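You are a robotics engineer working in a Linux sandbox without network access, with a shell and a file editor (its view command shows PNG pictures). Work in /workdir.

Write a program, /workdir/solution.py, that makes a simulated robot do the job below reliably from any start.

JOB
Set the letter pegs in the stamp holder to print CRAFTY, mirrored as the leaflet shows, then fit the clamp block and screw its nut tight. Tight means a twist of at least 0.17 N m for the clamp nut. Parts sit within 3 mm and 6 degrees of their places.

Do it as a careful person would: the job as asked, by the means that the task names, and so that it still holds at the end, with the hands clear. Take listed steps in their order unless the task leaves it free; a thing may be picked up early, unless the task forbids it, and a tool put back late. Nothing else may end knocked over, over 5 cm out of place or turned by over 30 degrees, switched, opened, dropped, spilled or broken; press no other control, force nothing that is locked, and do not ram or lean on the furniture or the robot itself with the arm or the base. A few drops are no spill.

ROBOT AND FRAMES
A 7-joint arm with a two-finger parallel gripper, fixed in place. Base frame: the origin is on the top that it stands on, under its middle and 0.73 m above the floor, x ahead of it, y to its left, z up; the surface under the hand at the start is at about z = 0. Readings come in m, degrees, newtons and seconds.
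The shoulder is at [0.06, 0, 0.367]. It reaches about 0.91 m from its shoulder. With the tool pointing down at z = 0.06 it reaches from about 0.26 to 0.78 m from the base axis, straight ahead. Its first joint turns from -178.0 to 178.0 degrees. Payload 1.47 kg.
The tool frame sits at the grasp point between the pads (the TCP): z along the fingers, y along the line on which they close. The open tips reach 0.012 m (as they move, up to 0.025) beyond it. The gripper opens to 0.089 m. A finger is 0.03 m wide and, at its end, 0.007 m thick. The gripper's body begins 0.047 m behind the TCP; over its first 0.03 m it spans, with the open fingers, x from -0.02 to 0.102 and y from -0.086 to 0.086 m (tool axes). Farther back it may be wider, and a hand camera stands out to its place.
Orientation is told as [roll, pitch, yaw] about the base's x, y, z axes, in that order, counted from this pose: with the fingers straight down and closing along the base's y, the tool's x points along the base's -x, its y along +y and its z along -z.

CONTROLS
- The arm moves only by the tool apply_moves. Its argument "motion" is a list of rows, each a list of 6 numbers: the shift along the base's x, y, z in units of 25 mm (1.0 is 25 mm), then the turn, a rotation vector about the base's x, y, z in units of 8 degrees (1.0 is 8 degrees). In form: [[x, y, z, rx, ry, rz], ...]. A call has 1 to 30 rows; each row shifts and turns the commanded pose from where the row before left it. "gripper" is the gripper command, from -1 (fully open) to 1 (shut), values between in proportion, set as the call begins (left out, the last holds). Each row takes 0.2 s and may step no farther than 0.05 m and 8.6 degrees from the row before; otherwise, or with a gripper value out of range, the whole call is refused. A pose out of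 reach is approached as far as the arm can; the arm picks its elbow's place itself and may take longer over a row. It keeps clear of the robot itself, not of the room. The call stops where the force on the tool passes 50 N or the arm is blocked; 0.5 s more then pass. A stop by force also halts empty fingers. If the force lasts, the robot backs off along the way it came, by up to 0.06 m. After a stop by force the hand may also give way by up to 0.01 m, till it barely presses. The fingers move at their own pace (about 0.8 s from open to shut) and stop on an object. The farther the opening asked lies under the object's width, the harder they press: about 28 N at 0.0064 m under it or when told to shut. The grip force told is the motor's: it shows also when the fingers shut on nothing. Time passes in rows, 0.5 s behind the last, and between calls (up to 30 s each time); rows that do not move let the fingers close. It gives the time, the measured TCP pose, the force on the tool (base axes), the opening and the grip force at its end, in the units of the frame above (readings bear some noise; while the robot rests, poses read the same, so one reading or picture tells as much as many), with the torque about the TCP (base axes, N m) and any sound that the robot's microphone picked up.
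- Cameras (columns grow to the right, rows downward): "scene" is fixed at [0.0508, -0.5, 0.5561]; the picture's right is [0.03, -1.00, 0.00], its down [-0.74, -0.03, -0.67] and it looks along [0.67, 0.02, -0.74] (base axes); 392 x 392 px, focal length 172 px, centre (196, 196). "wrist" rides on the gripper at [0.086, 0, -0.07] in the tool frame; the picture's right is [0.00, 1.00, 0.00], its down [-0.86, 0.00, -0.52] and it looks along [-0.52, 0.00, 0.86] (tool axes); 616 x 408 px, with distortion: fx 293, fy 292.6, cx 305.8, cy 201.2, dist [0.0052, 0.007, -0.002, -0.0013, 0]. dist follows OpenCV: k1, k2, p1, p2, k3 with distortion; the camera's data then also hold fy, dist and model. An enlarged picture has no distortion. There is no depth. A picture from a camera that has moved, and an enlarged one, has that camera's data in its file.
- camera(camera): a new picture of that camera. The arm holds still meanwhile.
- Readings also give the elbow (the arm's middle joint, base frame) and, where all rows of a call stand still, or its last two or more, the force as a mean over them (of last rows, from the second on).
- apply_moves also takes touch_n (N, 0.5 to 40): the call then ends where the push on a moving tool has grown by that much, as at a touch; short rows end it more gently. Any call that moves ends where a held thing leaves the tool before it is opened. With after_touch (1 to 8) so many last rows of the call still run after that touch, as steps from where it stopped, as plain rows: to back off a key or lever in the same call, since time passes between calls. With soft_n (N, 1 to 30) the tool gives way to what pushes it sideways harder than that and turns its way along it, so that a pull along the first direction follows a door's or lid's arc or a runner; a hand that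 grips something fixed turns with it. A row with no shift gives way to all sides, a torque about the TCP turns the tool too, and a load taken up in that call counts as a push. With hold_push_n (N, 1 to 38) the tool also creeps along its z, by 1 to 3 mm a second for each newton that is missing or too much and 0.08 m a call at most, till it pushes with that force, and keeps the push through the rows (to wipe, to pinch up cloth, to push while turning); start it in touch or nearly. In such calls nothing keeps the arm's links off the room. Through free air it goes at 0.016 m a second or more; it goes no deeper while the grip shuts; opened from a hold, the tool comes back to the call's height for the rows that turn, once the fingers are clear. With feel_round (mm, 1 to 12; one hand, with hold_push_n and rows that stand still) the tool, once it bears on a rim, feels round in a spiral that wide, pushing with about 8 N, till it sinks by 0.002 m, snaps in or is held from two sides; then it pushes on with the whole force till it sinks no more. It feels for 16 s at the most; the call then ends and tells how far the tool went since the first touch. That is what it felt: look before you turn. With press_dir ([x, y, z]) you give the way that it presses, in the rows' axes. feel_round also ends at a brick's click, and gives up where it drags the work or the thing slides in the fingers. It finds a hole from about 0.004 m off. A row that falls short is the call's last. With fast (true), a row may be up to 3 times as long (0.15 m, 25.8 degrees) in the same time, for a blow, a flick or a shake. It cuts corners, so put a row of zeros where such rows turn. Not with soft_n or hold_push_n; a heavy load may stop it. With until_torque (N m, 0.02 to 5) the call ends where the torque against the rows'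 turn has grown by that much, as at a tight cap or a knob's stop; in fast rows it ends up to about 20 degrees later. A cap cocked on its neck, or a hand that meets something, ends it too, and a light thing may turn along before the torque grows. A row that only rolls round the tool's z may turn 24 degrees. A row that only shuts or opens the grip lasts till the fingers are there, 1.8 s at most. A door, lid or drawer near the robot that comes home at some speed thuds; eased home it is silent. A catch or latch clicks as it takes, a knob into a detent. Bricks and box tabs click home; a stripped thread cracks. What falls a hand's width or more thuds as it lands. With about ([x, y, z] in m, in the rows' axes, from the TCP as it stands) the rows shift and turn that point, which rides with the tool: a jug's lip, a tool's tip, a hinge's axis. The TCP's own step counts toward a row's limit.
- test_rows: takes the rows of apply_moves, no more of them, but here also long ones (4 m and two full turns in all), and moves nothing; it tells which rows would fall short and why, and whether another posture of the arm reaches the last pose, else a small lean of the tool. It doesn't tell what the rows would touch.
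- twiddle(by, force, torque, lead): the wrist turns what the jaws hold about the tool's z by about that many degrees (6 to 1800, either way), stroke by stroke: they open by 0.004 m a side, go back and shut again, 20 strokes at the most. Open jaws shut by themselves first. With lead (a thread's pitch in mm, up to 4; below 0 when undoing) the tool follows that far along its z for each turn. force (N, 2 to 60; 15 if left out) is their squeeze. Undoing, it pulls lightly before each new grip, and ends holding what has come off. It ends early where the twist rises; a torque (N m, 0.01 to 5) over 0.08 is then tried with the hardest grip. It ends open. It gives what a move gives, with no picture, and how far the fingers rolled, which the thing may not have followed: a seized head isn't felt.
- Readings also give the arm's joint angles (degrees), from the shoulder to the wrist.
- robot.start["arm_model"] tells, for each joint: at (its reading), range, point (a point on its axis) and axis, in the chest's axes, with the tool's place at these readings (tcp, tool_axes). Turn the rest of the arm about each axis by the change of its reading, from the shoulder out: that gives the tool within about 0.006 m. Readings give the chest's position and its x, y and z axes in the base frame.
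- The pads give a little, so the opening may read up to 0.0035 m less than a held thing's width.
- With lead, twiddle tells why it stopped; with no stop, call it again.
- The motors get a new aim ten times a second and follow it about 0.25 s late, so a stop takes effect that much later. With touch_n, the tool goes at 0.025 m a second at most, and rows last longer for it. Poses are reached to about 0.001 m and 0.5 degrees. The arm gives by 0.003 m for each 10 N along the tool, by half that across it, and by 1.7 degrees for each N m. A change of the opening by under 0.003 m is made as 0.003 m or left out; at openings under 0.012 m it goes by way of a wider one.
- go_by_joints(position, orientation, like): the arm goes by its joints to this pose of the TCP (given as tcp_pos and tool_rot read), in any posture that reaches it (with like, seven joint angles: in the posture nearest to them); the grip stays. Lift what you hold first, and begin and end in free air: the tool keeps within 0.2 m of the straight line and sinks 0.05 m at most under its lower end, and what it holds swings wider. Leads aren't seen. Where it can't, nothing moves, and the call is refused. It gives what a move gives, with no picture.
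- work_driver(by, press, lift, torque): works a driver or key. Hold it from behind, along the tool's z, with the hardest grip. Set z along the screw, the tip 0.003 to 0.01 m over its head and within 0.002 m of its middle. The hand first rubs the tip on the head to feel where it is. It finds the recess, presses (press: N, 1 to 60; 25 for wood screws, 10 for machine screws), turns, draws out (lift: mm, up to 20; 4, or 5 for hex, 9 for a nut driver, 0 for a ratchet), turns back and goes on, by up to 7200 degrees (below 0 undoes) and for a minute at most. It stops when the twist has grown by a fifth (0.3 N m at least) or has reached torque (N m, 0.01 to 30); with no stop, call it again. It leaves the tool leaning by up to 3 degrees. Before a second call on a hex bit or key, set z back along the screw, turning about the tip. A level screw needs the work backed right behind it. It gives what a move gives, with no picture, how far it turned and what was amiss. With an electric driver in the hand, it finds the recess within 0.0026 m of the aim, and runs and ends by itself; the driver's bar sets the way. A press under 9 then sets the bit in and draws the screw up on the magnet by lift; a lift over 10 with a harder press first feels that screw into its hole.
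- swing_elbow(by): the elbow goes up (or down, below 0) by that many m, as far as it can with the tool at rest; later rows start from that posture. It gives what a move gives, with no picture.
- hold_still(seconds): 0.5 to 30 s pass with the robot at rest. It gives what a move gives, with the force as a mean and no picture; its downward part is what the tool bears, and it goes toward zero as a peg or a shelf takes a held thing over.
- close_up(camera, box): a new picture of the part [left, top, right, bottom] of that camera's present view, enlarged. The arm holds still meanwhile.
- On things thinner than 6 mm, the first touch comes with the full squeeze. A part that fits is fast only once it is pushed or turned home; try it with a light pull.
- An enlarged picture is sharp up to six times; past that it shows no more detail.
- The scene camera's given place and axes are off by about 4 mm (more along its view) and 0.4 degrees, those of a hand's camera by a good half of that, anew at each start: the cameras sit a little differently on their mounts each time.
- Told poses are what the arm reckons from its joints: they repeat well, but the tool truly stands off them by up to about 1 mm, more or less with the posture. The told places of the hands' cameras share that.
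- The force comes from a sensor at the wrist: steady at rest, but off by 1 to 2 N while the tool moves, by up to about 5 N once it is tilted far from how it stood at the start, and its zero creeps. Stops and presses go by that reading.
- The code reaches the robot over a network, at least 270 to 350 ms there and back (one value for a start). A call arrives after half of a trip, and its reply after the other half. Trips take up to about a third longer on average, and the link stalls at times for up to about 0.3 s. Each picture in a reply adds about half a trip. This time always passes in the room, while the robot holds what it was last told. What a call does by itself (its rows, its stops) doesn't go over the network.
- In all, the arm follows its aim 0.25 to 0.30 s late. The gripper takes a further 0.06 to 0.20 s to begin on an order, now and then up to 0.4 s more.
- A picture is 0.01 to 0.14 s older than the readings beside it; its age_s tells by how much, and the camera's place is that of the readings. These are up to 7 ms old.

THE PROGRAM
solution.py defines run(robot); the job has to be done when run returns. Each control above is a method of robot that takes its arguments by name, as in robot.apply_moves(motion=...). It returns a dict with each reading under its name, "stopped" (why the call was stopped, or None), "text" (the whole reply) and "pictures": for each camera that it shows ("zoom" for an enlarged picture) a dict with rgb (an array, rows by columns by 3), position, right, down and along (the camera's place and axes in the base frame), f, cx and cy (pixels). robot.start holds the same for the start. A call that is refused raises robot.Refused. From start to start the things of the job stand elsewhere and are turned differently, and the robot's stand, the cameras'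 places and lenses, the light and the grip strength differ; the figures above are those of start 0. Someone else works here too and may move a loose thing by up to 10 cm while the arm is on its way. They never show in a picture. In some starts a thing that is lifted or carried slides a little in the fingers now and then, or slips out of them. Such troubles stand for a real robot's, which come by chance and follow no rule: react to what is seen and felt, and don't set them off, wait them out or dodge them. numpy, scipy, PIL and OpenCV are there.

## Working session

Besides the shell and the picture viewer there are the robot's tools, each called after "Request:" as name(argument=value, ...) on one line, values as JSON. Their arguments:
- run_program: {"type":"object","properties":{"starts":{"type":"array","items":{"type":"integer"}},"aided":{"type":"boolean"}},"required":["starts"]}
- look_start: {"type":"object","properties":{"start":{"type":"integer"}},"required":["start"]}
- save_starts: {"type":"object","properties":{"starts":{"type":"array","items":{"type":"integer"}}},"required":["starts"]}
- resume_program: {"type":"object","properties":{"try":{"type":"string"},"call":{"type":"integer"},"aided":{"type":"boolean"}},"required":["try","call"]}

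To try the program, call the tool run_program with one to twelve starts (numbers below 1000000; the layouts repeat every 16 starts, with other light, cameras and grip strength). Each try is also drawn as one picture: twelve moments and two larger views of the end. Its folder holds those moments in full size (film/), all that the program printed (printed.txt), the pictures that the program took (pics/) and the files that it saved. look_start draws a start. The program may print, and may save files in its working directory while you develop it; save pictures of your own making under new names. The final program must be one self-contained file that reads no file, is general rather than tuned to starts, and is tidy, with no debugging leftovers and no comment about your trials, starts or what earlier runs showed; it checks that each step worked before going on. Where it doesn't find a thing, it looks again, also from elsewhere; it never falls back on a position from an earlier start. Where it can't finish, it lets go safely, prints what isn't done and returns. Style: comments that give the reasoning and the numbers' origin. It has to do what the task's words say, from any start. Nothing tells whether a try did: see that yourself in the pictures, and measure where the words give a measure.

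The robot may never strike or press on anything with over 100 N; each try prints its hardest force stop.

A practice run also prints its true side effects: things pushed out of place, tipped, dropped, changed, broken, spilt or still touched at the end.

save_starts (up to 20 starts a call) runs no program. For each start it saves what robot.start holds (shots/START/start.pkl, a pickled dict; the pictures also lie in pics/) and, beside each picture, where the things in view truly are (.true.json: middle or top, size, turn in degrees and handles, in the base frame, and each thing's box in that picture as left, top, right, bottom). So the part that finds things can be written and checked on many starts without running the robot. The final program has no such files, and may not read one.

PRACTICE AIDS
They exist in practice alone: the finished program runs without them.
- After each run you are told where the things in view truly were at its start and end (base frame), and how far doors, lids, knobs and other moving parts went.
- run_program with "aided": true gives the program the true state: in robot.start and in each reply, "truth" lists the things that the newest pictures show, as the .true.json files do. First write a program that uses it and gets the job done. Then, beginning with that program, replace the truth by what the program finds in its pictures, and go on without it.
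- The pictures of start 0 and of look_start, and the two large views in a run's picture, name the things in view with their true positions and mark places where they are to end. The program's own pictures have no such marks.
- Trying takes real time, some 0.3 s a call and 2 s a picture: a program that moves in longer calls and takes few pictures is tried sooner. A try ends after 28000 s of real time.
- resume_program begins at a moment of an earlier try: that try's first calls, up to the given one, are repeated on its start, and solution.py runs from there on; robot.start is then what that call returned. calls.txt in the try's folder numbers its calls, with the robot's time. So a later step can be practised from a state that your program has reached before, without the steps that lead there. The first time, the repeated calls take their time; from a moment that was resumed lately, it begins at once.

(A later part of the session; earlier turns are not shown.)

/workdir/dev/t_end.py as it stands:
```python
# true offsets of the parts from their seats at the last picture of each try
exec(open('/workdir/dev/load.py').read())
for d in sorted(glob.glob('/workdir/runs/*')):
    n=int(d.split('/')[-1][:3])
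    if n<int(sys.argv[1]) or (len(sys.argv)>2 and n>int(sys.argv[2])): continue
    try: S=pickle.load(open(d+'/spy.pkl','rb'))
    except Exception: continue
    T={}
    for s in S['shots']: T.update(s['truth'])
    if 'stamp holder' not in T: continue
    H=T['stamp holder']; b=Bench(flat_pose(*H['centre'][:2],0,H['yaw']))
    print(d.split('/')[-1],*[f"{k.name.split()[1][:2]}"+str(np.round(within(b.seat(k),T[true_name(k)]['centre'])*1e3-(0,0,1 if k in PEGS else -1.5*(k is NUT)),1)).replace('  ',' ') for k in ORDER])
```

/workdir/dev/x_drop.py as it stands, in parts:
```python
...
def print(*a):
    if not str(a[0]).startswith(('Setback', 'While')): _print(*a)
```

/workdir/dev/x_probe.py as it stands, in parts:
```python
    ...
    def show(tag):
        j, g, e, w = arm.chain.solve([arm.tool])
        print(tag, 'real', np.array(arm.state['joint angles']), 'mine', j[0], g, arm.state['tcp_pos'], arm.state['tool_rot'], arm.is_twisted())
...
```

View /workdir/pics/show.png

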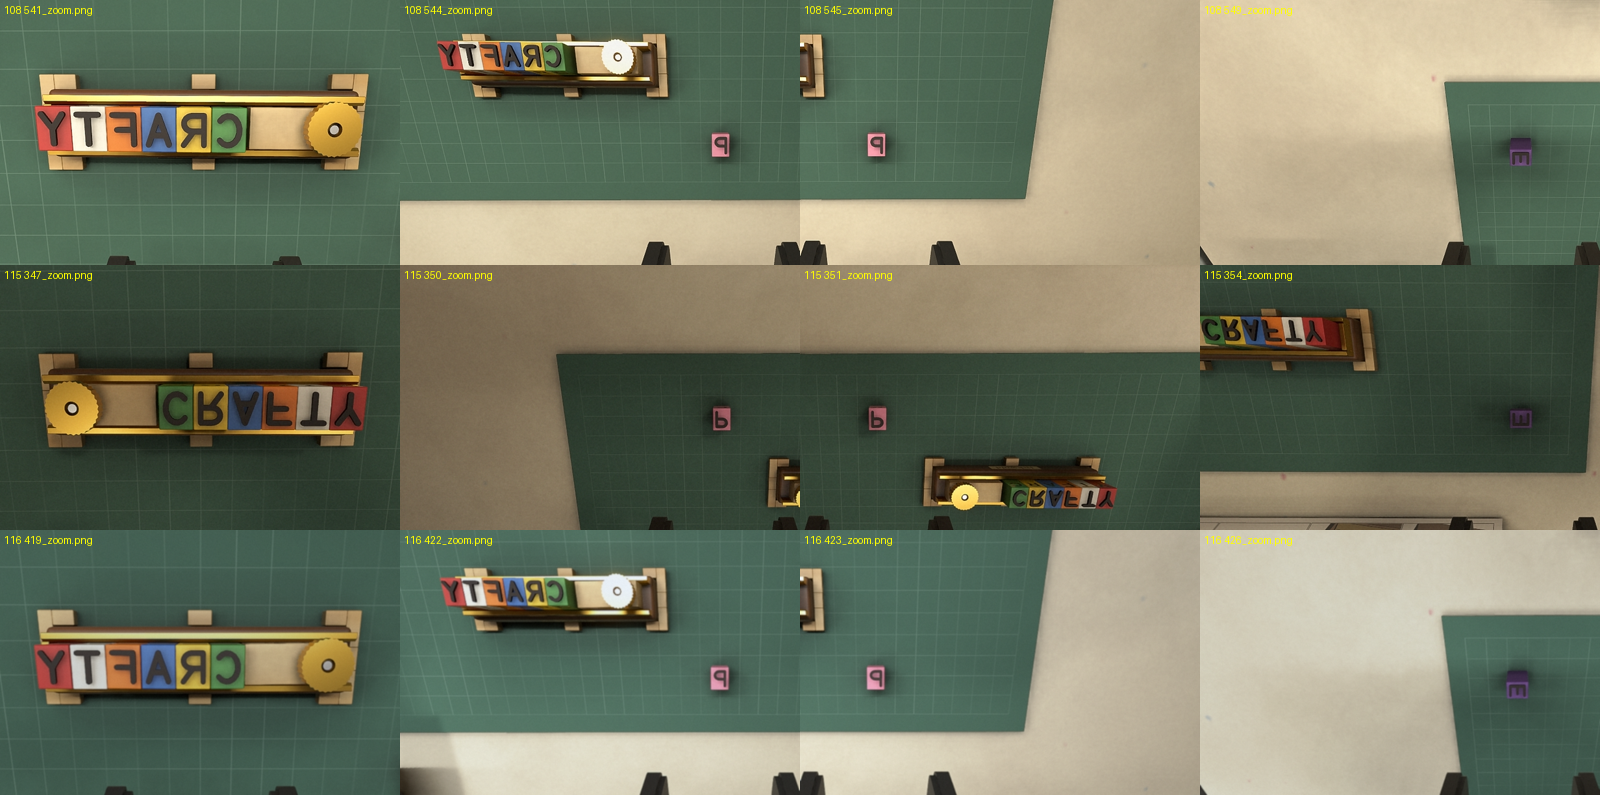

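```bash
cd /workdir && python - <<'EOF'
import glob
from PIL import Image, ImageDraw
fs=sorted(glob.glob('/workdir/runs/045_start115/pics/*zoom.png'),key=lambda f:int(f.split('/')[-1].split('_')[0]))
print([f.split('/')[-1][:3] for f in fs[-24:]])
sel=fs[-22:-10]
W=Image.new('RGB',(300*6,200*2))
for c,f in enumerate(sel):
    m=Image.open(f).convert('RGB').resize((300,200)); ImageDraw.Draw(m).text((4,4),f.split('/')[-1],fill='yellow'); W.paste(m,(300*(c%6),200*(c//6)))
W.save('/workdir/pics/show.png')
EOF
```

```text
['215', '224', '232', '236', '244', '251', '255', '259', '269', '270', '273', '276', '279', '283', '289', '297', '303', '307', '315', '347', '350', '351', '354', '355']
```

View /workdir/pics/show.png

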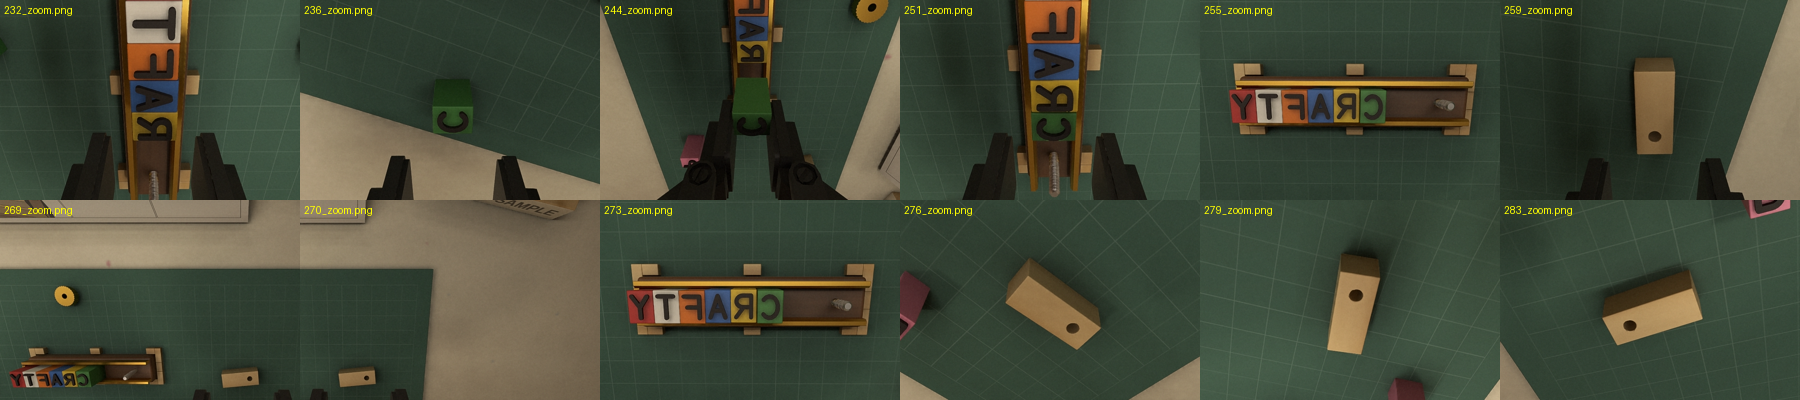

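```bash
cd /workdir && md5sum solution.py
```

```text
5be16de0128ffb5bad1c14cd66256d16  solution.py
```

Request:
run_program(starts=[119,120,121,122,123,124,125,126,127,128,129,131])

```text
start 119: the program ran to its end; ended at 722 s after 284 calls; force stops 0; side effects: none; picture: runs/046_start119/film.png
truly, at the start (base frame, m): red letter peg middle [0.373, 0.293, 0.024], turned 69.0 degrees; white letter peg middle [0.292, 0.211, 0.024], turned -111.0 degrees; orange letter peg middle [0.562, 0.445, 0.018], turned 20.0 degrees; yellow letter peg middle [0.443, 0.205, 0.024], turned -110.0 degrees; green letter peg middle [0.359, 0.394, 0.024], turned 109.0 degrees; clamp block middle [0.384, 0.183, 0.014], turned 113.0 degrees; clamp nut middle [0.203, 0.464, 0.01], turned -170.0 degrees; stamp holder middle [0.205, 0.33, 0.033], turned 0.0 degrees; stamp project board middle [0.205, 0.33, 0.007], turned 0.0 degrees; pink letter peg middle [0.345, 0.26, 0.024], turned 0.0 degrees; stamp leaflet middle [0.213, 0.602, 0.133], turned 2.0 degrees
truly, at the end (base frame, m): red letter peg middle [0.138, 0.329, 0.046], turned 0.0 degrees; white letter peg middle [0.154, 0.329, 0.046], turned 0.0 degrees; orange letter peg middle [0.17, 0.329, 0.046], turned 0.0 degrees; blue letter peg middle [0.185, 0.329, 0.046], turned 0.0 degrees; yellow letter peg middle [0.201, 0.329, 0.046], turned 0.0 degrees; green letter peg middle [0.217, 0.329, 0.046], turned 0.0 degrees; clamp block middle [0.252, 0.329, 0.038], turned 0.0 degrees; clamp nut middle [0.266, 0.329, 0.054], turned -115.0 degrees; stamp holder middle [0.206, 0.329, 0.033], turned 0.0 degrees; stamp project board middle [0.205, 0.33, 0.007], turned 0.0 degrees; pink letter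 peg middle [0.345, 0.26, 0.024], turned 0.0 degrees; purple letter peg middle [-0.025, 0.4, 0.024], turned 90.0 degrees; stamp leaflet middle [0.213, 0.602, 0.133], turned 2.0 degrees
The stamp is set and its nut is tight.

start 120: the program ran to its end; ended at 610 s after 238 calls; force stops 0; side effects: none; picture: runs/046_start120/film.png
truly, at the start (base frame, m): white letter peg middle [0.289, -0.08, 0.024], turned -32.0 degrees; orange letter peg middle [0.18, -0.357, 0.024], turned -4.0 degrees; blue letter peg middle [0.408, -0.343, 0.024], turned -117.0 degrees; yellow letter peg middle [0.348, -0.412, 0.024], turned 34.0 degrees; green letter peg middle [0.13, -0.315, 0.008], turned -46.0 degrees; clamp block middle [0.305, -0.18, 0.016], turned 105.0 degrees; clamp nut middle [0.279, -0.664, 0.006], turned 23.0 degrees; pink letter peg middle [0.21, -0.445, 0.024], turned -90.0 degrees; stamp holder middle [0.28, -0.305, 0.033], turned -90.0 degrees; stamp project board middle [0.28, -0.305, 0.007], turned -90.0 degrees; stamp leaflet middle [0.55, -0.232, 0.133], turned -92.0 degrees; purple letter peg middle [0.35, -0.075, 0.024], turned 0.0 degrees
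truly, at the end (base frame, m): red letter peg middle [0.279, -0.24, 0.046], turned -90.0 degrees; white letter peg middle [0.279, -0.256, 0.046], turned -90.0 degrees; orange letter peg middle [0.279, -0.272, 0.046], turned -90.0 degrees; blue letter peg middle [0.279, -0.288, 0.046], turned -90.0 degrees; yellow letter peg middle [0.279, -0.304, 0.046], turned -90.0 degrees; green letter peg middle [0.279, -0.319, 0.046], turned -90.0 degrees; clamp block middle [0.279, -0.352, 0.038], turned -90.0 degrees; clamp nut middle [0.28, -0.365, 0.054], turned 127.0 degrees; stamp holder middle [0.28, -0.305, 0.033], turned -90.0 degrees; stamp project board middle [0.28, -0.305, 0.007], turned -90.0 degrees; pink letter peg middle [0.21, -0.445, 0.024], turned -90.0 degrees; purple letter peg middle [0.35, -0.075, 0.024], turned 0.0 degrees; stamp leaflet middle [0.55, -0.232, 0.133], turned -92.0 degrees
The stamp is set and its nut is tight.

start 121: the program ran to its end; ended at 696 s after 291 calls; force stops 0; side effects: none; picture: runs/046_start121/film.png
truly, at the start (base frame, m): white letter peg middle [0.422, -0.33, 0.024], turned 35.0 degrees; orange letter peg middle [0.21, -0.572, 0.024], turned 61.0 degrees; yellow letter peg middle [0.444, -0.272, 0.024], turned 99.0 degrees; clamp block middle [0.438, -0.196, 0.016], turned -25.0 degrees; purple letter peg middle [0.4, -0.075, 0.024], turned 0.0 degrees; stamp leaflet middle [0.586, -0.305, 0.133], turned -91.0 degrees; stamp holder middle [0.33, -0.305, 0.033], turned -90.0 degrees; stamp project board middle [0.33, -0.305, 0.007], turned -90.0 degrees
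truly, at the end (base frame, m): red letter peg middle [0.329, -0.237, 0.046], turned -90.0 degrees; white letter peg middle [0.329, -0.253, 0.046], turned -90.0 degrees; orange letter peg middle [0.329, -0.269, 0.046], turned -90.0 degrees; blue letter peg middle [0.329, -0.284, 0.046], turned -90.0 degrees; yellow letter peg middle [0.329, -0.3, 0.046], turned -90.0 degrees; green letter peg middle [0.329, -0.316, 0.046], turned -90.0 degrees; clamp block middle [0.33, -0.351, 0.038], turned -90.0 degrees; clamp nut middle [0.33, -0.365, 0.054], turned 173.0 degrees; pink letter peg middle [0.26, -0.445, 0.024], turned -90.0 degrees; stamp holder middle [0.33, -0.305, 0.033], turned -90.0 degrees; stamp project board middle [0.33, -0.305, 0.007], turned -90.0 degrees; stamp leaflet middle [0.586, -0.305, 0.133], turned -91.0 degrees; sample on an easel middle [0.61, -0.677, 0.119], turned -102.0 degrees; purple letter peg middle [0.4, -0.075, 0.024], turned 0.0 degrees
Setback: the way was cut short (stopped in row 7: the held thing left the tool; the commanded pose is now the measured one).
While freeing the hand: peg C is not in the fingers.
The stamp is set and its nut is tight.

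start 122: the program ran to its end; ended at 697 s after 218 calls; force stops 0; side effects: none; picture: runs/046_start122/film.png
truly, at the start (base frame, m): red letter peg middle [0.382, -0.244, 0.024], turned 116.0 degrees; white letter peg middle [0.441, -0.325, 0.024], turned 63.0 degrees; orange letter peg middle [0.372, -0.503, 0.024], turned 93.0 degrees; blue letter peg middle [0.263, -0.168, 0.024], turned -172.0 degrees; yellow letter peg middle [0.293, -0.674, 0.018], turned 47.0 degrees; green letter peg middle [0.276, -0.3, 0.024], turned 70.0 degrees; clamp block middle [0.306, -0.143, 0.016], turned -84.0 degrees; clamp nut middle [0.295, -0.589, 0.012], turned 178.0 degrees; pink letter peg middle [0.26, -0.445, 0.024], turned -90.0 degrees; stamp holder middle [0.33, -0.305, 0.033], turned -90.0 degrees; stamp project board middle [0.33, -0.305, 0.007], turned -90.0 degrees
truly, at the end (base frame, m): red letter peg middle [0.33, -0.237, 0.046], turned -90.0 degrees; white letter peg middle [0.33, -0.253, 0.046], turned -90.0 degrees; orange letter peg middle [0.33, -0.269, 0.046], turned -90.0 degrees; blue letter peg middle [0.33, -0.285, 0.046], turned -90.0 degrees; yellow letter peg middle [0.33, -0.3, 0.046], turned -90.0 degrees; green letter peg middle [0.33, -0.316, 0.046], turned -90.0 degrees; clamp block middle [0.329, -0.352, 0.038], turned -90.0 degrees; clamp nut middle [0.33, -0.365, 0.054], turned -58.0 degrees; stamp holder middle [0.33, -0.305, 0.033], turned -90.0 degrees; stamp project board middle [0.33, -0.305, 0.007], turned -90.0 degrees; pink letter peg middle [0.26, -0.445, 0.024], turned -90.0 degrees; stamp leaflet middle [0.618, -0.232, 0.133], turned -89.0 degrees; purple letter peg middle [0.4,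 -0.075, 0.024], turned 0.0 degrees; sample on an easel middle [0.61, -0.677, 0.119], turned -102.0 degrees
The stamp is set and its nut is tight.

start 123: the program ran to its end; ended at 1052 s after 439 calls; force stops 0; side effects: none; picture: runs/046_start123/film.png
truly, at the start (base frame, m): red letter peg middle [0.358, -0.605, 0.024], turned 124.0 degrees; white letter peg middle [0.266, -0.275, 0.024], turned -78.0 degrees; orange letter peg middle [0.44, -0.453, 0.024], turned 33.0 degrees; blue letter peg middle [0.359, -0.015, 0.008], turned 143.0 degrees; yellow letter peg middle [0.421, -0.573, 0.024], turned -37.0 degrees; green letter peg middle [0.354, -0.167, 0.024], turned 16.0 degrees; clamp block middle [0.233, -0.538, 0.016], turned 36.0 degrees; clamp nut middle [0.298, -0.663, 0.007], turned -158.0 degrees; purple letter peg middle [0.4, -0.125, 0.024], turned 0.0 degrees; stamp leaflet middle [0.582, -0.309, 0.133], turned -88.0 degrees; stamp holder middle [0.33, -0.355, 0.033], turned -90.0 degrees; stamp project board middle [0.33, -0.355, 0.007], turned -90.0 degrees
truly, at the end (base frame, m): red letter peg middle [0.33, -0.287, 0.046], turned -90.0 degrees; white letter peg middle [0.33, -0.303, 0.046], turned -90.0 degrees; orange letter peg middle [0.33, -0.319, 0.046], turned -90.0 degrees; blue letter peg middle [0.33, -0.335, 0.046], turned -90.0 degrees; yellow letter peg middle [0.33, -0.351, 0.046], turned -90.0 degrees; green letter peg middle [0.33, -0.368, 0.046], turned -90.0 degrees; clamp block middle [0.33, -0.401, 0.038], turned -90.0 degrees; clamp nut middle [0.33, -0.414, 0.054], turned -142.0 degrees; pink letter peg middle [0.26, -0.495, 0.024], turned -90.0 degrees; stamp holder middle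 [0.33, -0.354, 0.033], turned -90.0 degrees; stamp project board middle [0.33, -0.355, 0.007], turned -90.0 degrees; stamp leaflet middle [0.582, -0.309, 0.133], turned -88.0 degrees
Setback: the way was cut short (stopped in row 12: the held thing left the tool; the commanded pose is now the measured one).
While freeing the hand: peg F is not in the fingers.
Setback: the fingers have missed peg A.
Setback: clamp nut is not in the fingers.
The stamp is set and its nut is tight.

start 124: the program ran to its end; ended at 784 s after 319 calls; force stops 0; side effects: none; picture: runs/046_start124/film.png
truly, at the start (base frame, m): red letter peg middle [0.187, -0.661, 0.024], turned 55.0 degrees; white letter peg middle [0.145, -0.487, 0.024], turned 27.0 degrees; orange letter peg middle [0.321, -0.225, 0.024], turned -70.0 degrees; blue letter peg middle [0.141, -0.373, 0.024], turned -124.0 degrees; yellow letter peg middle [0.298, -0.739, 0.008], turned 75.0 degrees; green letter peg middle [0.387, -0.292, 0.008], turned 6.0 degrees; clamp block middle [0.279, -0.365, 0.016], turned 105.0 degrees; clamp nut middle [0.32, -0.495, 0.012], turned 13.0 degrees; stamp holder middle [0.23, -0.405, 0.033], turned -90.0 degrees; stamp project board middle [0.23, -0.405, 0.007], turned -90.0 degrees; pink letter peg middle [0.16, -0.545, 0.024], turned -90.0 degrees; purple letter peg middle [0.3, -0.175, 0.024], turned 0.0 degrees; stamp leaflet middle [0.509, -0.406, 0.133], turned -94.0 degrees
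truly, at the end (base frame, m): red letter peg middle [0.229, -0.337, 0.046], turned -90.0 degrees; white letter peg middle [0.229, -0.353, 0.046], turned -90.0 degrees; orange letter peg middle [0.229, -0.369, 0.046], turned -90.0 degrees; blue letter peg middle [0.229, -0.385, 0.046], turned -90.0 degrees; yellow letter peg middle [0.229, -0.401, 0.046], turned -90.0 degrees; green letter peg middle [0.229, -0.418, 0.046], turned -90.0 degrees; clamp block middle [0.23, -0.452, 0.038], turned -90.0 degrees; clamp nut middle [0.23, -0.464, 0.054], turned -174.0 degrees; stamp holder middle [0.23, -0.404, 0.033], turned -90.0 degrees; stamp project board middle [0.23, -0.405, 0.007], turned -90.0 degrees; pink letter peg middle [0.16, -0.545, 0.024], turned -90.0 degrees; purple letter peg middle [0.3, -0.175, 0.024], turned 0.0 degrees; stamp leaflet middle [0.509, -0.406, 0.133], turned -94.0 degrees
The stamp is set and its nut is tight.

start 125: the program ran to its end; ended at 625 s after 242 calls; force stops 0; side effects: none; picture: runs/046_start125/film.png
truly, at the start (base frame, m): red letter peg middle [0.179, -0.487, 0.018], turned 160.0 degrees; white letter peg middle [0.368, -0.435, 0.024], turned 128.0 degrees; orange letter peg middle [0.071, -0.3, 0.01], turned 93.0 degrees; blue letter peg middle [0.338, -0.243, 0.024], turned -144.0 degrees; yellow letter peg middle [0.506, -0.388, 0.024], turned -102.0 degrees; green letter peg middle [0.462, -0.229, 0.024], turned 133.0 degrees; clamp block middle [0.521, -0.162, 0.01], turned 27.0 degrees; clamp nut middle [0.23, -0.4, 0.012], turned -106.0 degrees; stamp holder middle [0.395, -0.33, 0.033], turned -180.0 degrees; stamp project board middle [0.395, -0.33, 0.007], turned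 -180.0 degrees; pink letter peg middle [0.255, -0.26, 0.024], turned -180.0 degrees; purple letter peg middle [0.625, -0.4, 0.024], turned -90.0 degrees; stamp leaflet middle [0.418, -0.605, 0.133], turned -179.0 degrees
truly, at the end (base frame, m): red letter peg middle [0.462, -0.33, 0.046], turned 180.0 degrees; white letter peg middle [0.446, -0.33, 0.046], turned 180.0 degrees; orange letter peg middle [0.431, -0.33, 0.046], turned 180.0 degrees; blue letter peg middle [0.415, -0.33, 0.046], turned 180.0 degrees; yellow letter peg middle [0.399, -0.33, 0.046], turned 180.0 degrees; green letter peg middle [0.383, -0.33, 0.046], turned 179.0 degrees; clamp block middle [0.348, -0.33, 0.038], turned 180.0 degrees; clamp nut middle [0.335, -0.33, 0.054], turned 15.0 degrees; stamp holder middle [0.395, -0.33, 0.033], turned 180.0 degrees; stamp project board middle [0.395, -0.33, 0.007], turned 180.0 degrees; pink letter peg middle [0.255, -0.26, 0.024], turned 180.0 degrees; purple letter peg middle [0.625, -0.4, 0.024], turned -90.0 degrees; stamp leaflet middle [0.418, -0.605, 0.133], turned -179.0 degrees
The stamp is set and its nut is tight.

start 126: the program ran to its end; ended at 663 s after 276 calls; force stops 0; side effects: none; picture: runs/046_start126/film.png
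truly, at the start (base frame, m): red letter peg middle [0.672, 0.373, 0.018], turned -36.0 degrees; white letter peg middle [0.122, 0.428, 0.024], turned -115.0 degrees; orange letter peg middle [0.405, 0.391, 0.024], turned 159.0 degrees; blue letter peg middle [-0.025, 0.274, 0.008], turned -160.0 degrees; yellow letter peg middle [0.333, 0.43, 0.024], turned 112.0 degrees; green letter peg middle [0.301, 0.231, 0.024], turned -35.0 degrees; clamp block middle [0.543, 0.267, 0.016], turned 96.0 degrees; clamp nut middle [0.341, 0.486, 0.006], turned 82.0 degrees; pink letter peg middle [0.445, 0.26, 0.024], turned 0.0 degrees; stamp holder middle [0.305, 0.33, 0.033], turned 0.0 degrees; stamp project board middle [0.305, 0.33, 0.007], turned 0.0 degrees
truly, at the end (base frame, m): red letter peg middle [0.237, 0.329, 0.046], turned 0.0 degrees; white letter peg middle [0.252, 0.329, 0.046], turned 0.0 degrees; orange letter peg middle [0.268, 0.329, 0.046], turned 0.0 degrees; blue letter peg middle [0.284, 0.329, 0.046], turned 0.0 degrees; yellow letter peg middle [0.3, 0.329, 0.046], turned 0.0 degrees; green letter peg middle [0.316, 0.33, 0.046], turned 0.0 degrees; clamp block middle [0.351, 0.329, 0.038], turned 0.0 degrees; clamp nut middle [0.365, 0.33, 0.054], turned -161.0 degrees; stamp holder middle [0.305, 0.33, 0.033], turned 0.0 degrees; stamp project board middle [0.305, 0.33, 0.007], turned 0.0 degrees; pink letter peg middle [0.445, 0.26, 0.024], turned 0.0 degrees; stamp leaflet middle [0.252, 0.613, 0.133], turned 0.0 degrees; purple letter peg middle [0.075, 0.4, 0.024], turned 90.0 degrees; sample on an easel middle [0.677, 0.61, 0.119], turned -12.0 degrees
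The stamp is set and its nut is tight.

start 127: the program ran to its end; ended at 611 s after 248 calls; force stops 0; side effects: none; picture: runs/046_start127/film.png
truly, at the start (base frame, m): white letter peg middle [0.322, -0.195, 0.024], turned 41.0 degrees; orange letter peg middle [0.215, -0.193, 0.024], turned 11.0 degrees; blue letter peg middle [0.232, -0.05, 0.024], turned 101.0 degrees; yellow letter peg middle [0.125, -0.281, 0.018], turned 131.0 degrees; clamp block middle [0.176, -0.446, 0.016], turned -91.0 degrees; clamp nut middle [0.235, -0.674, 0.006], turned -171.0 degrees; stamp leaflet middle [0.562, -0.296, 0.133], turned -89.0 degrees; purple letter peg middle [0.35, -0.075, 0.024], turned 0.0 degrees; stamp holder middle [0.28, -0.305, 0.033], turned -90.0 degrees; stamp project board middle [0.28, -0.305, 0.007], turned -90.0 degrees
truly, at the end (base frame, m): red letter peg middle [0.279, -0.237, 0.046], turned -90.0 degrees; white letter peg middle [0.28, -0.252, 0.046], turned -90.0 degrees; orange letter peg middle [0.28, -0.268, 0.046], turned -90.0 degrees; blue letter peg middle [0.28, -0.284, 0.046], turned -90.0 degrees; yellow letter peg middle [0.28, -0.3, 0.046], turned -90.0 degrees; green letter peg middle [0.28, -0.316, 0.046], turned -90.0 degrees; clamp block middle [0.28, -0.351, 0.038], turned -90.0 degrees; clamp nut middle [0.28, -0.365, 0.054], turned 61.0 degrees; stamp holder middle [0.28, -0.305, 0.033], turned -90.0 degrees; stamp project board middle [0.28, -0.305, 0.007], turned -90.0 degrees; pink letter peg middle [0.21, -0.445, 0.024], turned -90.0 degrees; purple letter peg middle [0.35, -0.075, 0.024], turned 0.0 degrees; stamp leaflet middle [0.562, -0.296, 0.133], turned -89.0 degrees
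The stamp is set and its nut is tight.

start 128: the program ran to its end; ended at 542 s after 209 calls; force stops 0; side effects: none; picture: runs/046_start128/film.png
truly, at the start (base frame, m): red letter peg middle [0.423, -0.393, 0.024], turned 19.0 degrees; white letter peg middle [0.474, -0.45, 0.018], turned 168.0 degrees; orange letter peg middle [0.262, -0.421, 0.024], turned 118.0 degrees; blue letter peg middle [0.286, -0.466, 0.024], turned -115.0 degrees; yellow letter peg middle [0.167, -0.508, 0.018], turned 116.0 degrees; green letter peg middle [0.27, -0.211, 0.024], turned -82.0 degrees; clamp block middle [0.266, -0.299, 0.016], turned -130.0 degrees; clamp nut middle [0.155, -0.642, 0.006], turned -39.0 degrees; purple letter peg middle [0.4, -0.225, 0.024], turned 0.0 degrees; stamp holder middle [0.33, -0.455, 0.033], turned -90.0 degrees; stamp project board middle [0.33, -0.455, 0.007], turned -90.0 degrees; stamp leaflet middle [0.624, -0.459, 0.133], turned -90.0 degrees; pink letter peg middle [0.26, -0.595, 0.024], turned -90.0 degrees
truly, at the end (base frame, m): red letter peg middle [0.33, -0.386, 0.046], turned -90.0 degrees; white letter peg middle [0.331, -0.402, 0.046], turned -90.0 degrees; orange letter peg middle [0.331, -0.418, 0.046], turned -90.0 degrees; blue letter peg middle [0.331, -0.434, 0.046], turned -90.0 degrees; yellow letter peg middle [0.331, -0.45, 0.046], turned -90.0 degrees; green letter peg middle [0.331, -0.465, 0.046], turned -90.0 degrees; clamp block middle [0.33, -0.502, 0.038], turned -90.0 degrees; clamp nut middle [0.33, -0.514, 0.054], turned -174.0 degrees; stamp holder middle [0.33, -0.454, 0.033], turned -90.0 degrees; stamp project board middle [0.33, -0.455, 0.007], turned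 -90.0 degrees; pink letter peg middle [0.26, -0.595, 0.024], turned -90.0 degrees; purple letter peg middle [0.4, -0.225, 0.024], turned 0.0 degrees; stamp leaflet middle [0.624, -0.459, 0.133], turned -90.0 degrees
The stamp is set and its nut is tight.

start 129: the program ran to its end; ended at 733 s after 302 calls; force stops 0; side effects: none; picture: runs/046_start129/film.png
truly, at the start (base frame, m): red letter peg middle [0.293, -0.673, 0.01], turned -180.0 degrees; green letter peg middle [0.388, -0.179, 0.024], turned 149.0 degrees; clamp block middle [0.195, -0.55, 0.016], turned 34.0 degrees; clamp nut middle [0.337, -0.672, 0.006], turned 24.0 degrees; purple letter peg middle [0.35, -0.125, 0.024], turned 0.0 degrees; stamp leaflet middle [0.544, -0.327, 0.133], turned -87.0 degrees; stamp holder middle [0.28, -0.355, 0.033], turned -90.0 degrees; stamp project board middle [0.28, -0.355, 0.007], turned -90.0 degrees
truly, at the end (base frame, m): red letter peg middle [0.28, -0.287, 0.046], turned -90.0 degrees; white letter peg middle [0.28, -0.302, 0.046], turned -90.0 degrees; orange letter peg middle [0.28, -0.318, 0.046], turned -90.0 degrees; blue letter peg middle [0.279, -0.334, 0.046], turned -90.0 degrees; yellow letter peg middle [0.279, -0.35, 0.046], turned -90.0 degrees; green letter peg middle [0.28, -0.366, 0.046], turned -90.0 degrees; clamp block middle [0.279, -0.401, 0.038], turned -90.0 degrees; clamp nut middle [0.28, -0.415, 0.054], turned -124.0 degrees; stamp holder middle [0.28, -0.355, 0.033], turned -90.0 degrees; stamp project board middle [0.28, -0.355, 0.007], turned -90.0 degrees; pink letter peg middle [0.21, -0.495, 0.024], turned -90.0 degrees; purple letter peg middle [0.35, -0.125, 0.024], turned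 0.0 degrees; stamp leaflet middle [0.544, -0.327, 0.133], turned -87.0 degrees
The stamp is set and its nut is tight.

start 131: the program ran to its end; ended at 729 s after 289 calls; force stops 0; side effects: none; picture: runs/046_start131/film.png
truly, at the start (base frame, m): white letter peg middle [0.431, 0.042, 0.024], turned 1.0 degrees; orange letter peg middle [0.669, -0.154, 0.024], turned 134.0 degrees; blue letter peg middle [0.625, 0.073, 0.01], turned -70.0 degrees; yellow letter peg middle [0.842, -0.24, 0.018], turned 128.0 degrees; green letter peg middle [0.432, -0.103, 0.024], turned -115.0 degrees; clamp block middle [0.71, -0.14, 0.016], turned -36.0 degrees; clamp nut middle [0.571, 0.032, 0.012], turned 62.0 degrees; pink letter peg middle [0.569, -0.202, 0.024], turned -45.0 degrees; stamp holder middle [0.52, -0.053, 0.033], turned -45.0 degrees; stamp project board middle [0.52, -0.053, 0.007], turned -45.0 degrees
truly, at the end (base frame, m): red letter peg middle [0.472, -0.004, 0.046], turned -45.0 degrees; white letter peg middle [0.483, -0.015, 0.046], turned -45.0 degrees; orange letter peg middle [0.494, -0.026, 0.046], turned -45.0 degrees; blue letter peg middle [0.505, -0.037, 0.046], turned -45.0 degrees; yellow letter peg middle [0.517, -0.049, 0.046], turned -45.0 degrees; green letter peg middle [0.528, -0.06, 0.046], turned -45.0 degrees; clamp block middle [0.553, -0.085, 0.038], turned -45.0 degrees; clamp nut middle [0.562, -0.095, 0.054], turned -91.0 degrees; stamp holder middle [0.52, -0.052, 0.033], turned -45.0 degrees; stamp project board middle [0.52, -0.053, 0.007], turned -45.0 degrees; pink letter peg middle [0.569, -0.201, 0.024], turned -45.0 degrees; stamp leaflet middle [0.718, 0.145, 0.133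], turned -45.0 degrees; purple letter peg middle [0.407, 0.159, 0.024], turned 45.0 degrees; sample on an easel middle [0.981, -0.118, 0.119], turned -57.0 degrees
The stamp is set and its nut is tight.
```

```bash
cd /workdir; md5sum solution.py; ls runs/046_start120/pics | grep zoom.png | tr '\n' ' '; echo; cat runs/046_start120/pics/$(ls runs/046_start120/pics | grep zoom.json | tail -1) | head -c 900; echo; sed -n 28,62p runs/046_start120/calls.txt | tr '\n' ';'; ls start0 start0/pics; cat dev/load.py | head -40
```

```text
5be16de0128ffb5bad1c14cd66256d16  solution.py
005_zoom.png 006_zoom.png 010_zoom.png 011_zoom.png 015_zoom.png 016_zoom.png 021_zoom.png 022_zoom.png 027_zoom.png 031_zoom.png 034_zoom.png 038_zoom.png 045_zoom.png 055_zoom.png 064_zoom.png 069_zoom.png 078_zoom.png 087_zoom.png 091_zoom.png 102_zoom.png 110_zoom.png 113_zoom.png 118_zoom.png 121_zoom.png 126_zoom.png 134_zoom.png 142_zoom.png 146_zoom.png 154_zoom.png 162_zoom.png 166_zoom.png 170_zoom.png 173_zoom.png 178_zoom.png 186_zoom.png 197_zoom.png 205_zoom.png 213_zoom.png 216_zoom.png 220_zoom.png 228_zoom.png 235_zoom.png 239_zoom.png 247_zoom.png 279_zoom.png 
{"position": [0.2977, -0.3053, 0.2487], "right": [0.0004, -1.0, -0.0004], "down": [-0.9598, -0.0005, 0.2807], "along": [-0.2807, 0.0002, -0.9598], "f": 610.6, "cx": 304.8, "cy": 333.9, "age_s": 0.094}
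28 42.4 s apply_moves;29 42.8 s close_up;30 43.3 s test_rows;31 46.7 s apply_moves;32 47.0 s close_up;33 59.0 s test_rows;34 62.1 s apply_moves;35 63.4 s swing_elbow;36 65.1 s apply_moves;37 65.4 s close_up;38 67.9 s apply_moves;39 71.4 s apply_moves;40 73.0 s apply_moves;41 77.1 s apply_moves;42 77.5 s test_rows;43 84.3 s apply_moves;44 84.6 s close_up;45 86.3 s apply_moves;46 89.3 s apply_moves;47 90.8 s apply_moves;48 93.7 s apply_moves;49 95.2 s apply_moves;50 96.8 s apply_moves;51 97.1 s close_up;52 97.7 s test_rows;53 102.0 s apply_moves;54 103.0 s apply_moves;55 103.3 s close_up;56 105.5 s apply_moves;57 108.7 s apply_moves;58 110.2 s apply_moves;59 114.8 s apply_moves;60 115.2 s test_rows;61 118.0 s apply_moves;62 118.4 s close_up;start0:
pics

start0/pics:
000_scene.json
000_scene.png
000_wrist.json
000_wrist.png
import glob,pickle,sys,time
def source(*skip):
    return '\n\n'.join(open(f).read() for f in sorted(glob.glob('/workdir/src/*.py')) if not any(s in f for s in skip))
exec(source())
np.set_printoptions(precision=2,suppress=True,linewidth=170)
def data(n): return pickle.load(open(f'/workdir/data/{n}.pkl','rb'))
def true_holder(d):
    h=d['truth']['stamp holder']; return flat_pose(h['centre'][0],h['centre'][1],0,h['yaw'])
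def draw(p,items,k=2):
    im=cv2.resize(np.clip(p.rgb,0,255).astype(np.uint8),None,fx=k,fy=k,interpolation=cv2.INTER_CUBIC)
    for pts,col in items:
        for u in p.pixels(pts):
            if np.abs(u).max()<5000: cv2.circle(im,tuple(int(round(v)) for v in ((u+0.5)*k-0.5)*16),16,col,-1,cv2.LINE_AA,4)
    return im
def sheet(ims,cols,name='show'):
    h=max(i.shape[0] for i in ims); w=max(i.shape[1] for i in ims)
    W=np.zeros((h*((len(ims)+cols-1)//cols),w*cols,3),np.uint8)
    for i,im in enumerate(ims): W[(i//cols)*h:(i//cols)*h+im.shape[0],(i%cols)*w:(i%cols)*w+im.shape[1]]=im
    cv2.imwrite(f'/workdir/pics/{name}.png',W[...,::-1])
NAMES=dict(zip(['red','white','orange','blue','yellow','green','block','nut','pink','purple'],KINDS))
def kind_of(name): return next(k for c,k in NAMES.items() if c in name.split())
def true_name(kind): c=next(c for c,k in NAMES.items() if k is kind); return 'clamp '+c if c in('block','nut') else c+' letter peg'
def crop(p,s,size=150,extra=(),span=0.04):
    k=s.kind; p=p or s.pictures[0]; c=p.pixels(s.frame[:3,3]); r=span/p.pixel_size(s.frame[:3,3]); z=size/2/r
    M=np.array([[z,0,size/2-z*c[0]],[0,z,size/2-z*c[1]]]); im=cv2.warpAffine(np.clip(p.rgb,0,255).astype(np.uint8),M,(size,size),flags=cv2.INTER_CUBIC)
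    seen=k.edges.seen_from(within(s.frame,p.eye))[0]
    for pts,col in ((k.edges.points[seen],(255,0,255)),(k.marks[k.marks[:,2]*within(s.frame,p.eye)[2]>0][::2],(0,255,255))):
        for u in p.pixels(carry(s.frame,pts)): cv2.circle(im,tuple(int(v) for v in (M@np.r_[u,1])*16),8,col,-1,cv2.LINE_AA,4)
    for i,t in enumerate(extra): cv2.putText(im,t,(2,11+12*i),0,0.36,(255,255,0),1)
    return im

_Sighting = Sighting
class Sighting(_Sighting):
    def __init__(s, kind, frame, pictures, e): _Sighting.__init__(s, kind, frame, pictures, e); s._e = e
    @property
    def terms(s):
        c = np.array([colour_match(p, s.kind, s.as_fitted) for p in s.pictures]); c = np.average(c, 0, c[:, 2] + 1e-6)
        return np.array([s._e, c[0], c[1], sum(mark_contrast(p, s.kind, s.frame) for p in s.pictures), c[2]])
```

```bash
cd /workdir && python - <<'EOF'
from PIL import Image, ImageDraw
sel=['055','064','087','110','216','279']
W=Image.new('RGB',(616*3,408*2))
for c,n in enumerate(sel):
    m=Image.open(f'/workdir/runs/046_start120/pics/{n}_zoom.png').convert('RGB').resize((616,408)); ImageDraw.Draw(m).text((4,4),n,fill='yellow'); W.paste(m,(616*(c%3),408*(c//3)))
W.save('/workdir/pics/show.png')
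EOF
```

```text
(no output)
```

View /workdir/pics/show.png

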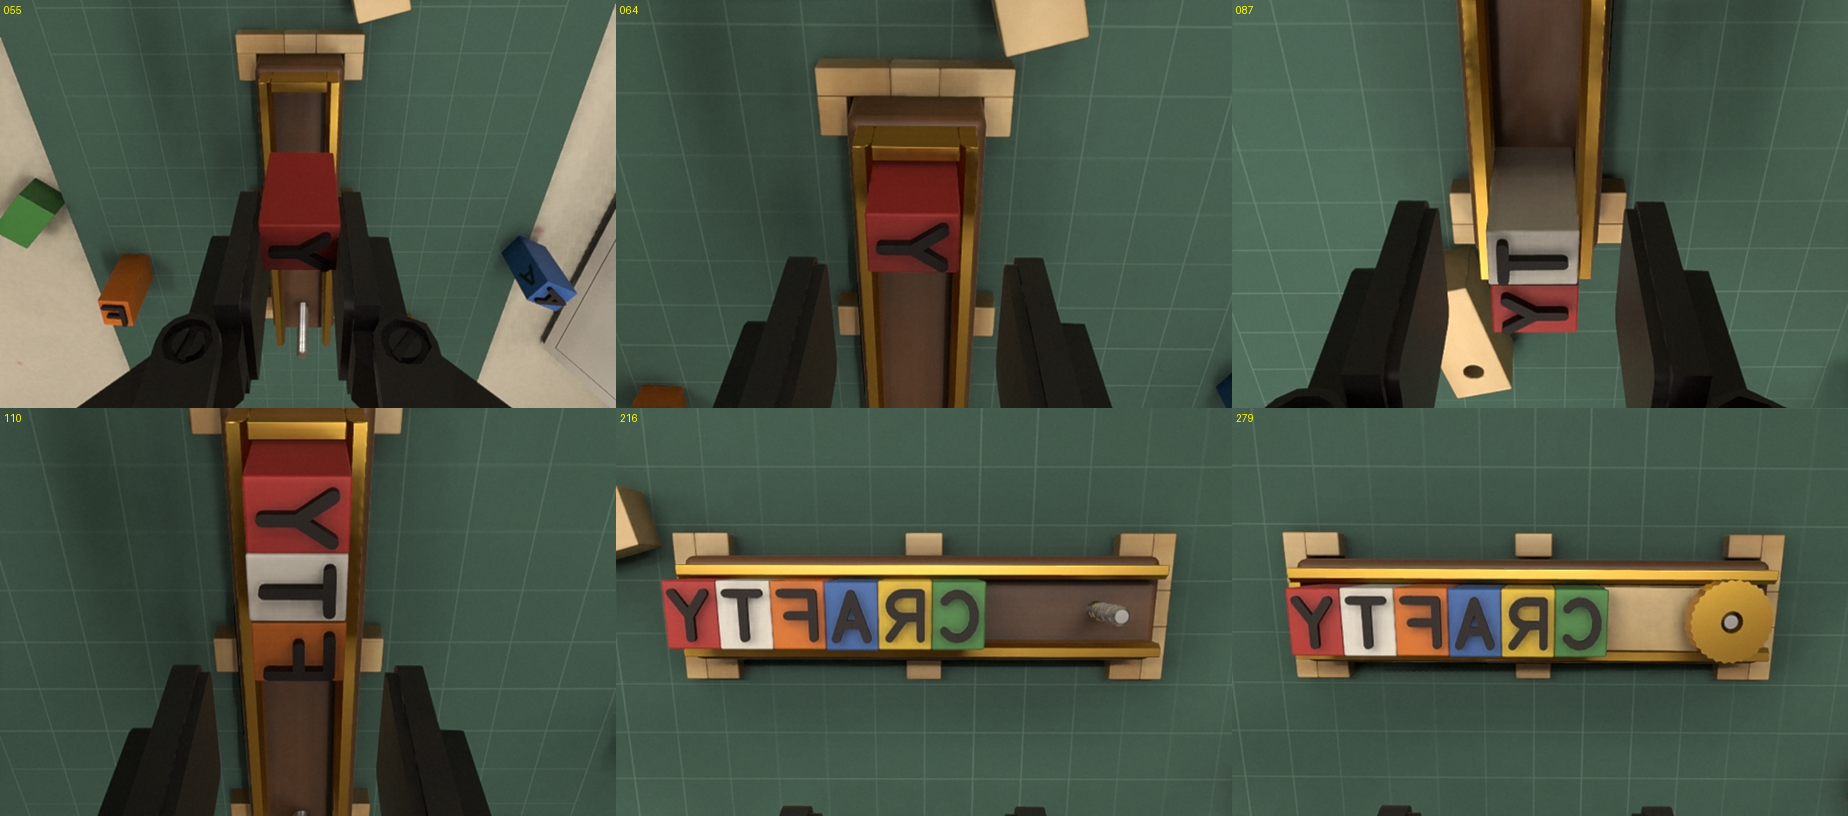

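```bash
cd /workdir; tail -62 runs/046_start120/calls.txt | sed 's/apply_moves/am/' | tr '\n' ';'; echo; python - <<'EOF'
from PIL import Image, ImageDraw
sel=['228','235','247']
W=Image.new('RGB',(616*3,408))
for c,n in enumerate(sel):
    m=Image.open(f'/workdir/runs/046_start120/pics/{n}_zoom.png').convert('RGB').resize((616,408)); ImageDraw.Draw(m).text((4,4),n,fill='yellow'); W.paste(m,(616*(c%3),408*(c//3)))
W.save('/workdir/pics/show.png')
EOF
python dev/t_end.py 23 41 | awk '{print}' | sed 's/ T\[.*C\[/ C[/' | cut -c1-90 | tail -42
```

```text
177 337.2 s am;178 338.9 s am;179 339.2 s close_up;180 339.7 s test_rows;181 343.2 s am;182 343.5 s close_up;183 344.2 s test_rows;184 348.1 s am;185 349.1 s am;186 349.5 s close_up;187 351.3 s am;188 354.8 s am;189 356.2 s am;190 360.1 s am;191 360.5 s test_rows;192 366.6 s am;193 366.9 s close_up;194 368.5 s am;195 371.7 s am;196 373.1 s am;197 374.6 s am;198 376.2 s am;199 376.5 s close_up;200 377.1 s test_rows;201 380.5 s am;202 381.8 s am;203 382.1 s close_up;204 383.9 s am;205 387.9 s am;206 389.7 s am;207 393.9 s am;208 394.2 s test_rows;209 398.5 s am;210 398.8 s close_up;211 400.5 s am;212 402.3 s am;213 408.4 s am;214 409.9 s am;215 411.3 s am;216 412.8 s am;217 454.1 s twiddle;218 455.8 s am;219 457.2 s am;220 458.6 s am;221 508.2 s twiddle;222 509.8 s am;223 511.2 s am;224 512.7 s am;225 562.7 s twiddle;226 563.7 s am;227 565.2 s am;228 566.6 s am;229 586.7 s twiddle;230 587.7 s am;231 589.2 s am;232 590.7 s am;233 602.6 s twiddle;234 604.1 s am;235 605.6 s am;236 606.0 s test_rows;237 609.0 s am;238 609.4 s close_up;
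025_start10 Y[-0. -1. 0.] C[0. 0. 0.] bl[0. 0. 0.] nu[ 0. 0. -0.]
025_start13 Y[ 0. -1. 0.] C[-1. -0. 0.] bl[-1. -0. 0.] nu[ 0. 0. -0.]
025_start14 Y[0. 0. 0.] C[-1. 0. 0.] bl[-1. 1. 0.] nu[ 0. 1. -0.]
025_start31 Y[-0. -1. 0.] C[-1. -1. 0.] bl[-0. -1. 0.] nu[ 0. 0. -0.]
025_start6 Y[0. 0. 0.] C[0. 0. 0.] bl[ 1. -0. 0.] nu[ 0. 0. -0.]
025_start7 Y[ 0. -1. 0.] C[ 0. -1. 0.] bl[0. 0. 0.] nu[ 0. -1. -0.]
025_start8 Y[0. 0. 0.] C[-0. -1. 0.] bl[-0. -1. 0.] nu[ 0. 0. -0.]
025_start9 Y[-1. 0. 0.] C[-1. 1. 0.] bl[-1. 1. 0.] nu[ 0. 0. -0.]
026_start26 Y[-0. -1. 0.] C[-1. -1. 0.] bl[-0. -1. 0.] nu[ 0. 0. -0.]
027_start32 Y[-92. 31. 37.] C[-256. -60. -22.] bl[-174. -67. -22.] nu[ 127. -175. -48.]
027_start33 Y[ 1. -1. 0.] C[-0. -1. 0.] bl[-1. 0. 0.] nu[ 0. 0. -0.]
027_start34 Y[-0. -1. 0.] C[-1. -1. 0.] bl[-1. -1. 0.] nu[ 0. 0. -0.]
027_start35 Y[-0.6 -0.7 0. ] C[-1.4 -0.7 0. ] bl[-0.3 0.  0. ] nu[-0.6 0. -0. ]
027_start36 Y[-1. 1. 0.] C[-1. 0. 0.] bl[-1. 0. 0.] nu[ 0. 0. -0.]
027_start37 Y[-0. -1. 0.] C[-1. -1. 0.] bl[-0. -1. 0.] nu[ 0. 0. -0.]
027_start39 Y[0. 0. 0.] C[-1. 0. 0.] bl[-1. 0. 0.] nu[ 0. 0. -0.]
027_start40 Y[0. 0. 0.] C[-1. 0. 0.] bl[0. 0. 0.] nu[ 0. 0. -0.]
027_start43 Y[-0. -1. 0.] C[-0. -1. 0.] bl[ 0. -0. 0.] nu[ 0. 0. -0.]
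027_start44 Y[0. 0. 0.] C[-0. 0. 0.] bl[ 1. -0. 0.] nu[ 0. 0. -0.]
030_start32 Y[0. 0. 0.] C[-1. 0. 0.] bl[0. 0. 0.] nu[ 0. 0. -0.]
030_start35 Y[ 0.1 -0.  0. ] C[-0.7 0.  0. ] bl[-0.3 0.  0. ] nu[ 0.1 0.7 -0. ]
030_start48 Y[0. 0. 0.] C[-1. 1. 0.] bl[1. 1. 0.] nu[ 0. 0. -0.]
030_start49 Y[0. 0. 0.] C[-1. 0. 0.] bl[ 0. -0. 0.] nu[ 0. 0. -0.]
031_start53 Y[-0. -1. 0.] C[-152.  86. -22.] bl[-318.  19. -22.] nu[-14. -92. -42.]
031_start57 Y[0. 0. 0.] C[-1. 0. 0.] bl[-1. 0. 0.] nu[ 0. 0. -0.]
031_start58 Y[ 1. -0. 0.] C[ 1. -1. 0.] bl[-0. -1. 0.] nu[ 0. 0. -0.]
032_start53 Y[ 1. -0. 0.] C[-152.  86. -22.] bl[-318.  19. -22.] nu[-14. -92. -42.]
032_start70 Y[-0. -1. 0.] C[-1. -1. 0.] bl[ 0. -1. 0.] nu[ 0. 0. -0.]
032_start78 Y[-1. 0. 0.] C[ -13. -101. -22.] bl[191. -62. -22.] nu[-24. 157. -48.]
034_start53 Y[0. 0. 0.] C[-0. -1. 0.] bl[-1. -1. 0.] nu[ 0. 0. -0.]
035_start78 Y[ 0. -1. 0.] C[-1. -1. 0.] bl[-1. -1. 0.] nu[ 0. -1. -0.]
036_start78 Y[-1. 0. 0.] C[ -13. -101. -22.] bl[191. -62. -22.] nu[-24. 157. -48.]
037_start78 Y[0. 0. 0.] C[0. 0. 0.] bl[-1. 0. 0.] nu[ 0. 1. -0.]
038_start67 Y[ 0.1 -0.  0. ] C[ -27.6 -141.4 -34. ] bl[149.6 72.1 -22. ] nu[-83.3 95.5 -42
038_start76 Y[ 1. -1. 0.] C[ 1. -1. 0.] bl[ 1. -1. 0.] nu[ 0. 0. -0.]
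038_start84 Y[0. 1. 0.] C[150. 18. -22.] bl[-258. -31. -22.] nu[218. -14. -42.]
038_start91 Y[-0. -1. 0.] C[-1. -1. 0.] bl[ 0. -1. 0.] nu[ 0. 0. -0.]
040_start35 Y[ 0.1 -0.  0. ] C[-0.7 0.  0. ] bl[-0.3 0.  0. ] nu[ 0.1 0.7 -0. ]
041_start100 Y[-0. -1. 0.] C[-0. -1. 0.] bl[0. 0. 0.] nu[ 0. 0. -0.]
041_start71 Y[2. 0. 0.] C[1. 0. 0.] bl[0. 0. 0.] nu[ 0. 1. -0.]
041_start83 Y[ 0.1 -0.  0. ] C[-153.4  89.1 -22. ] bl[149.6 73.5 -22. ] nu[-83.3 96.9 -42.
041_start95 Y[-0. -1. 0.] C[-0. -1. 0.] bl[-0. -1. 0.] nu[ 0. 0. -0.]
```

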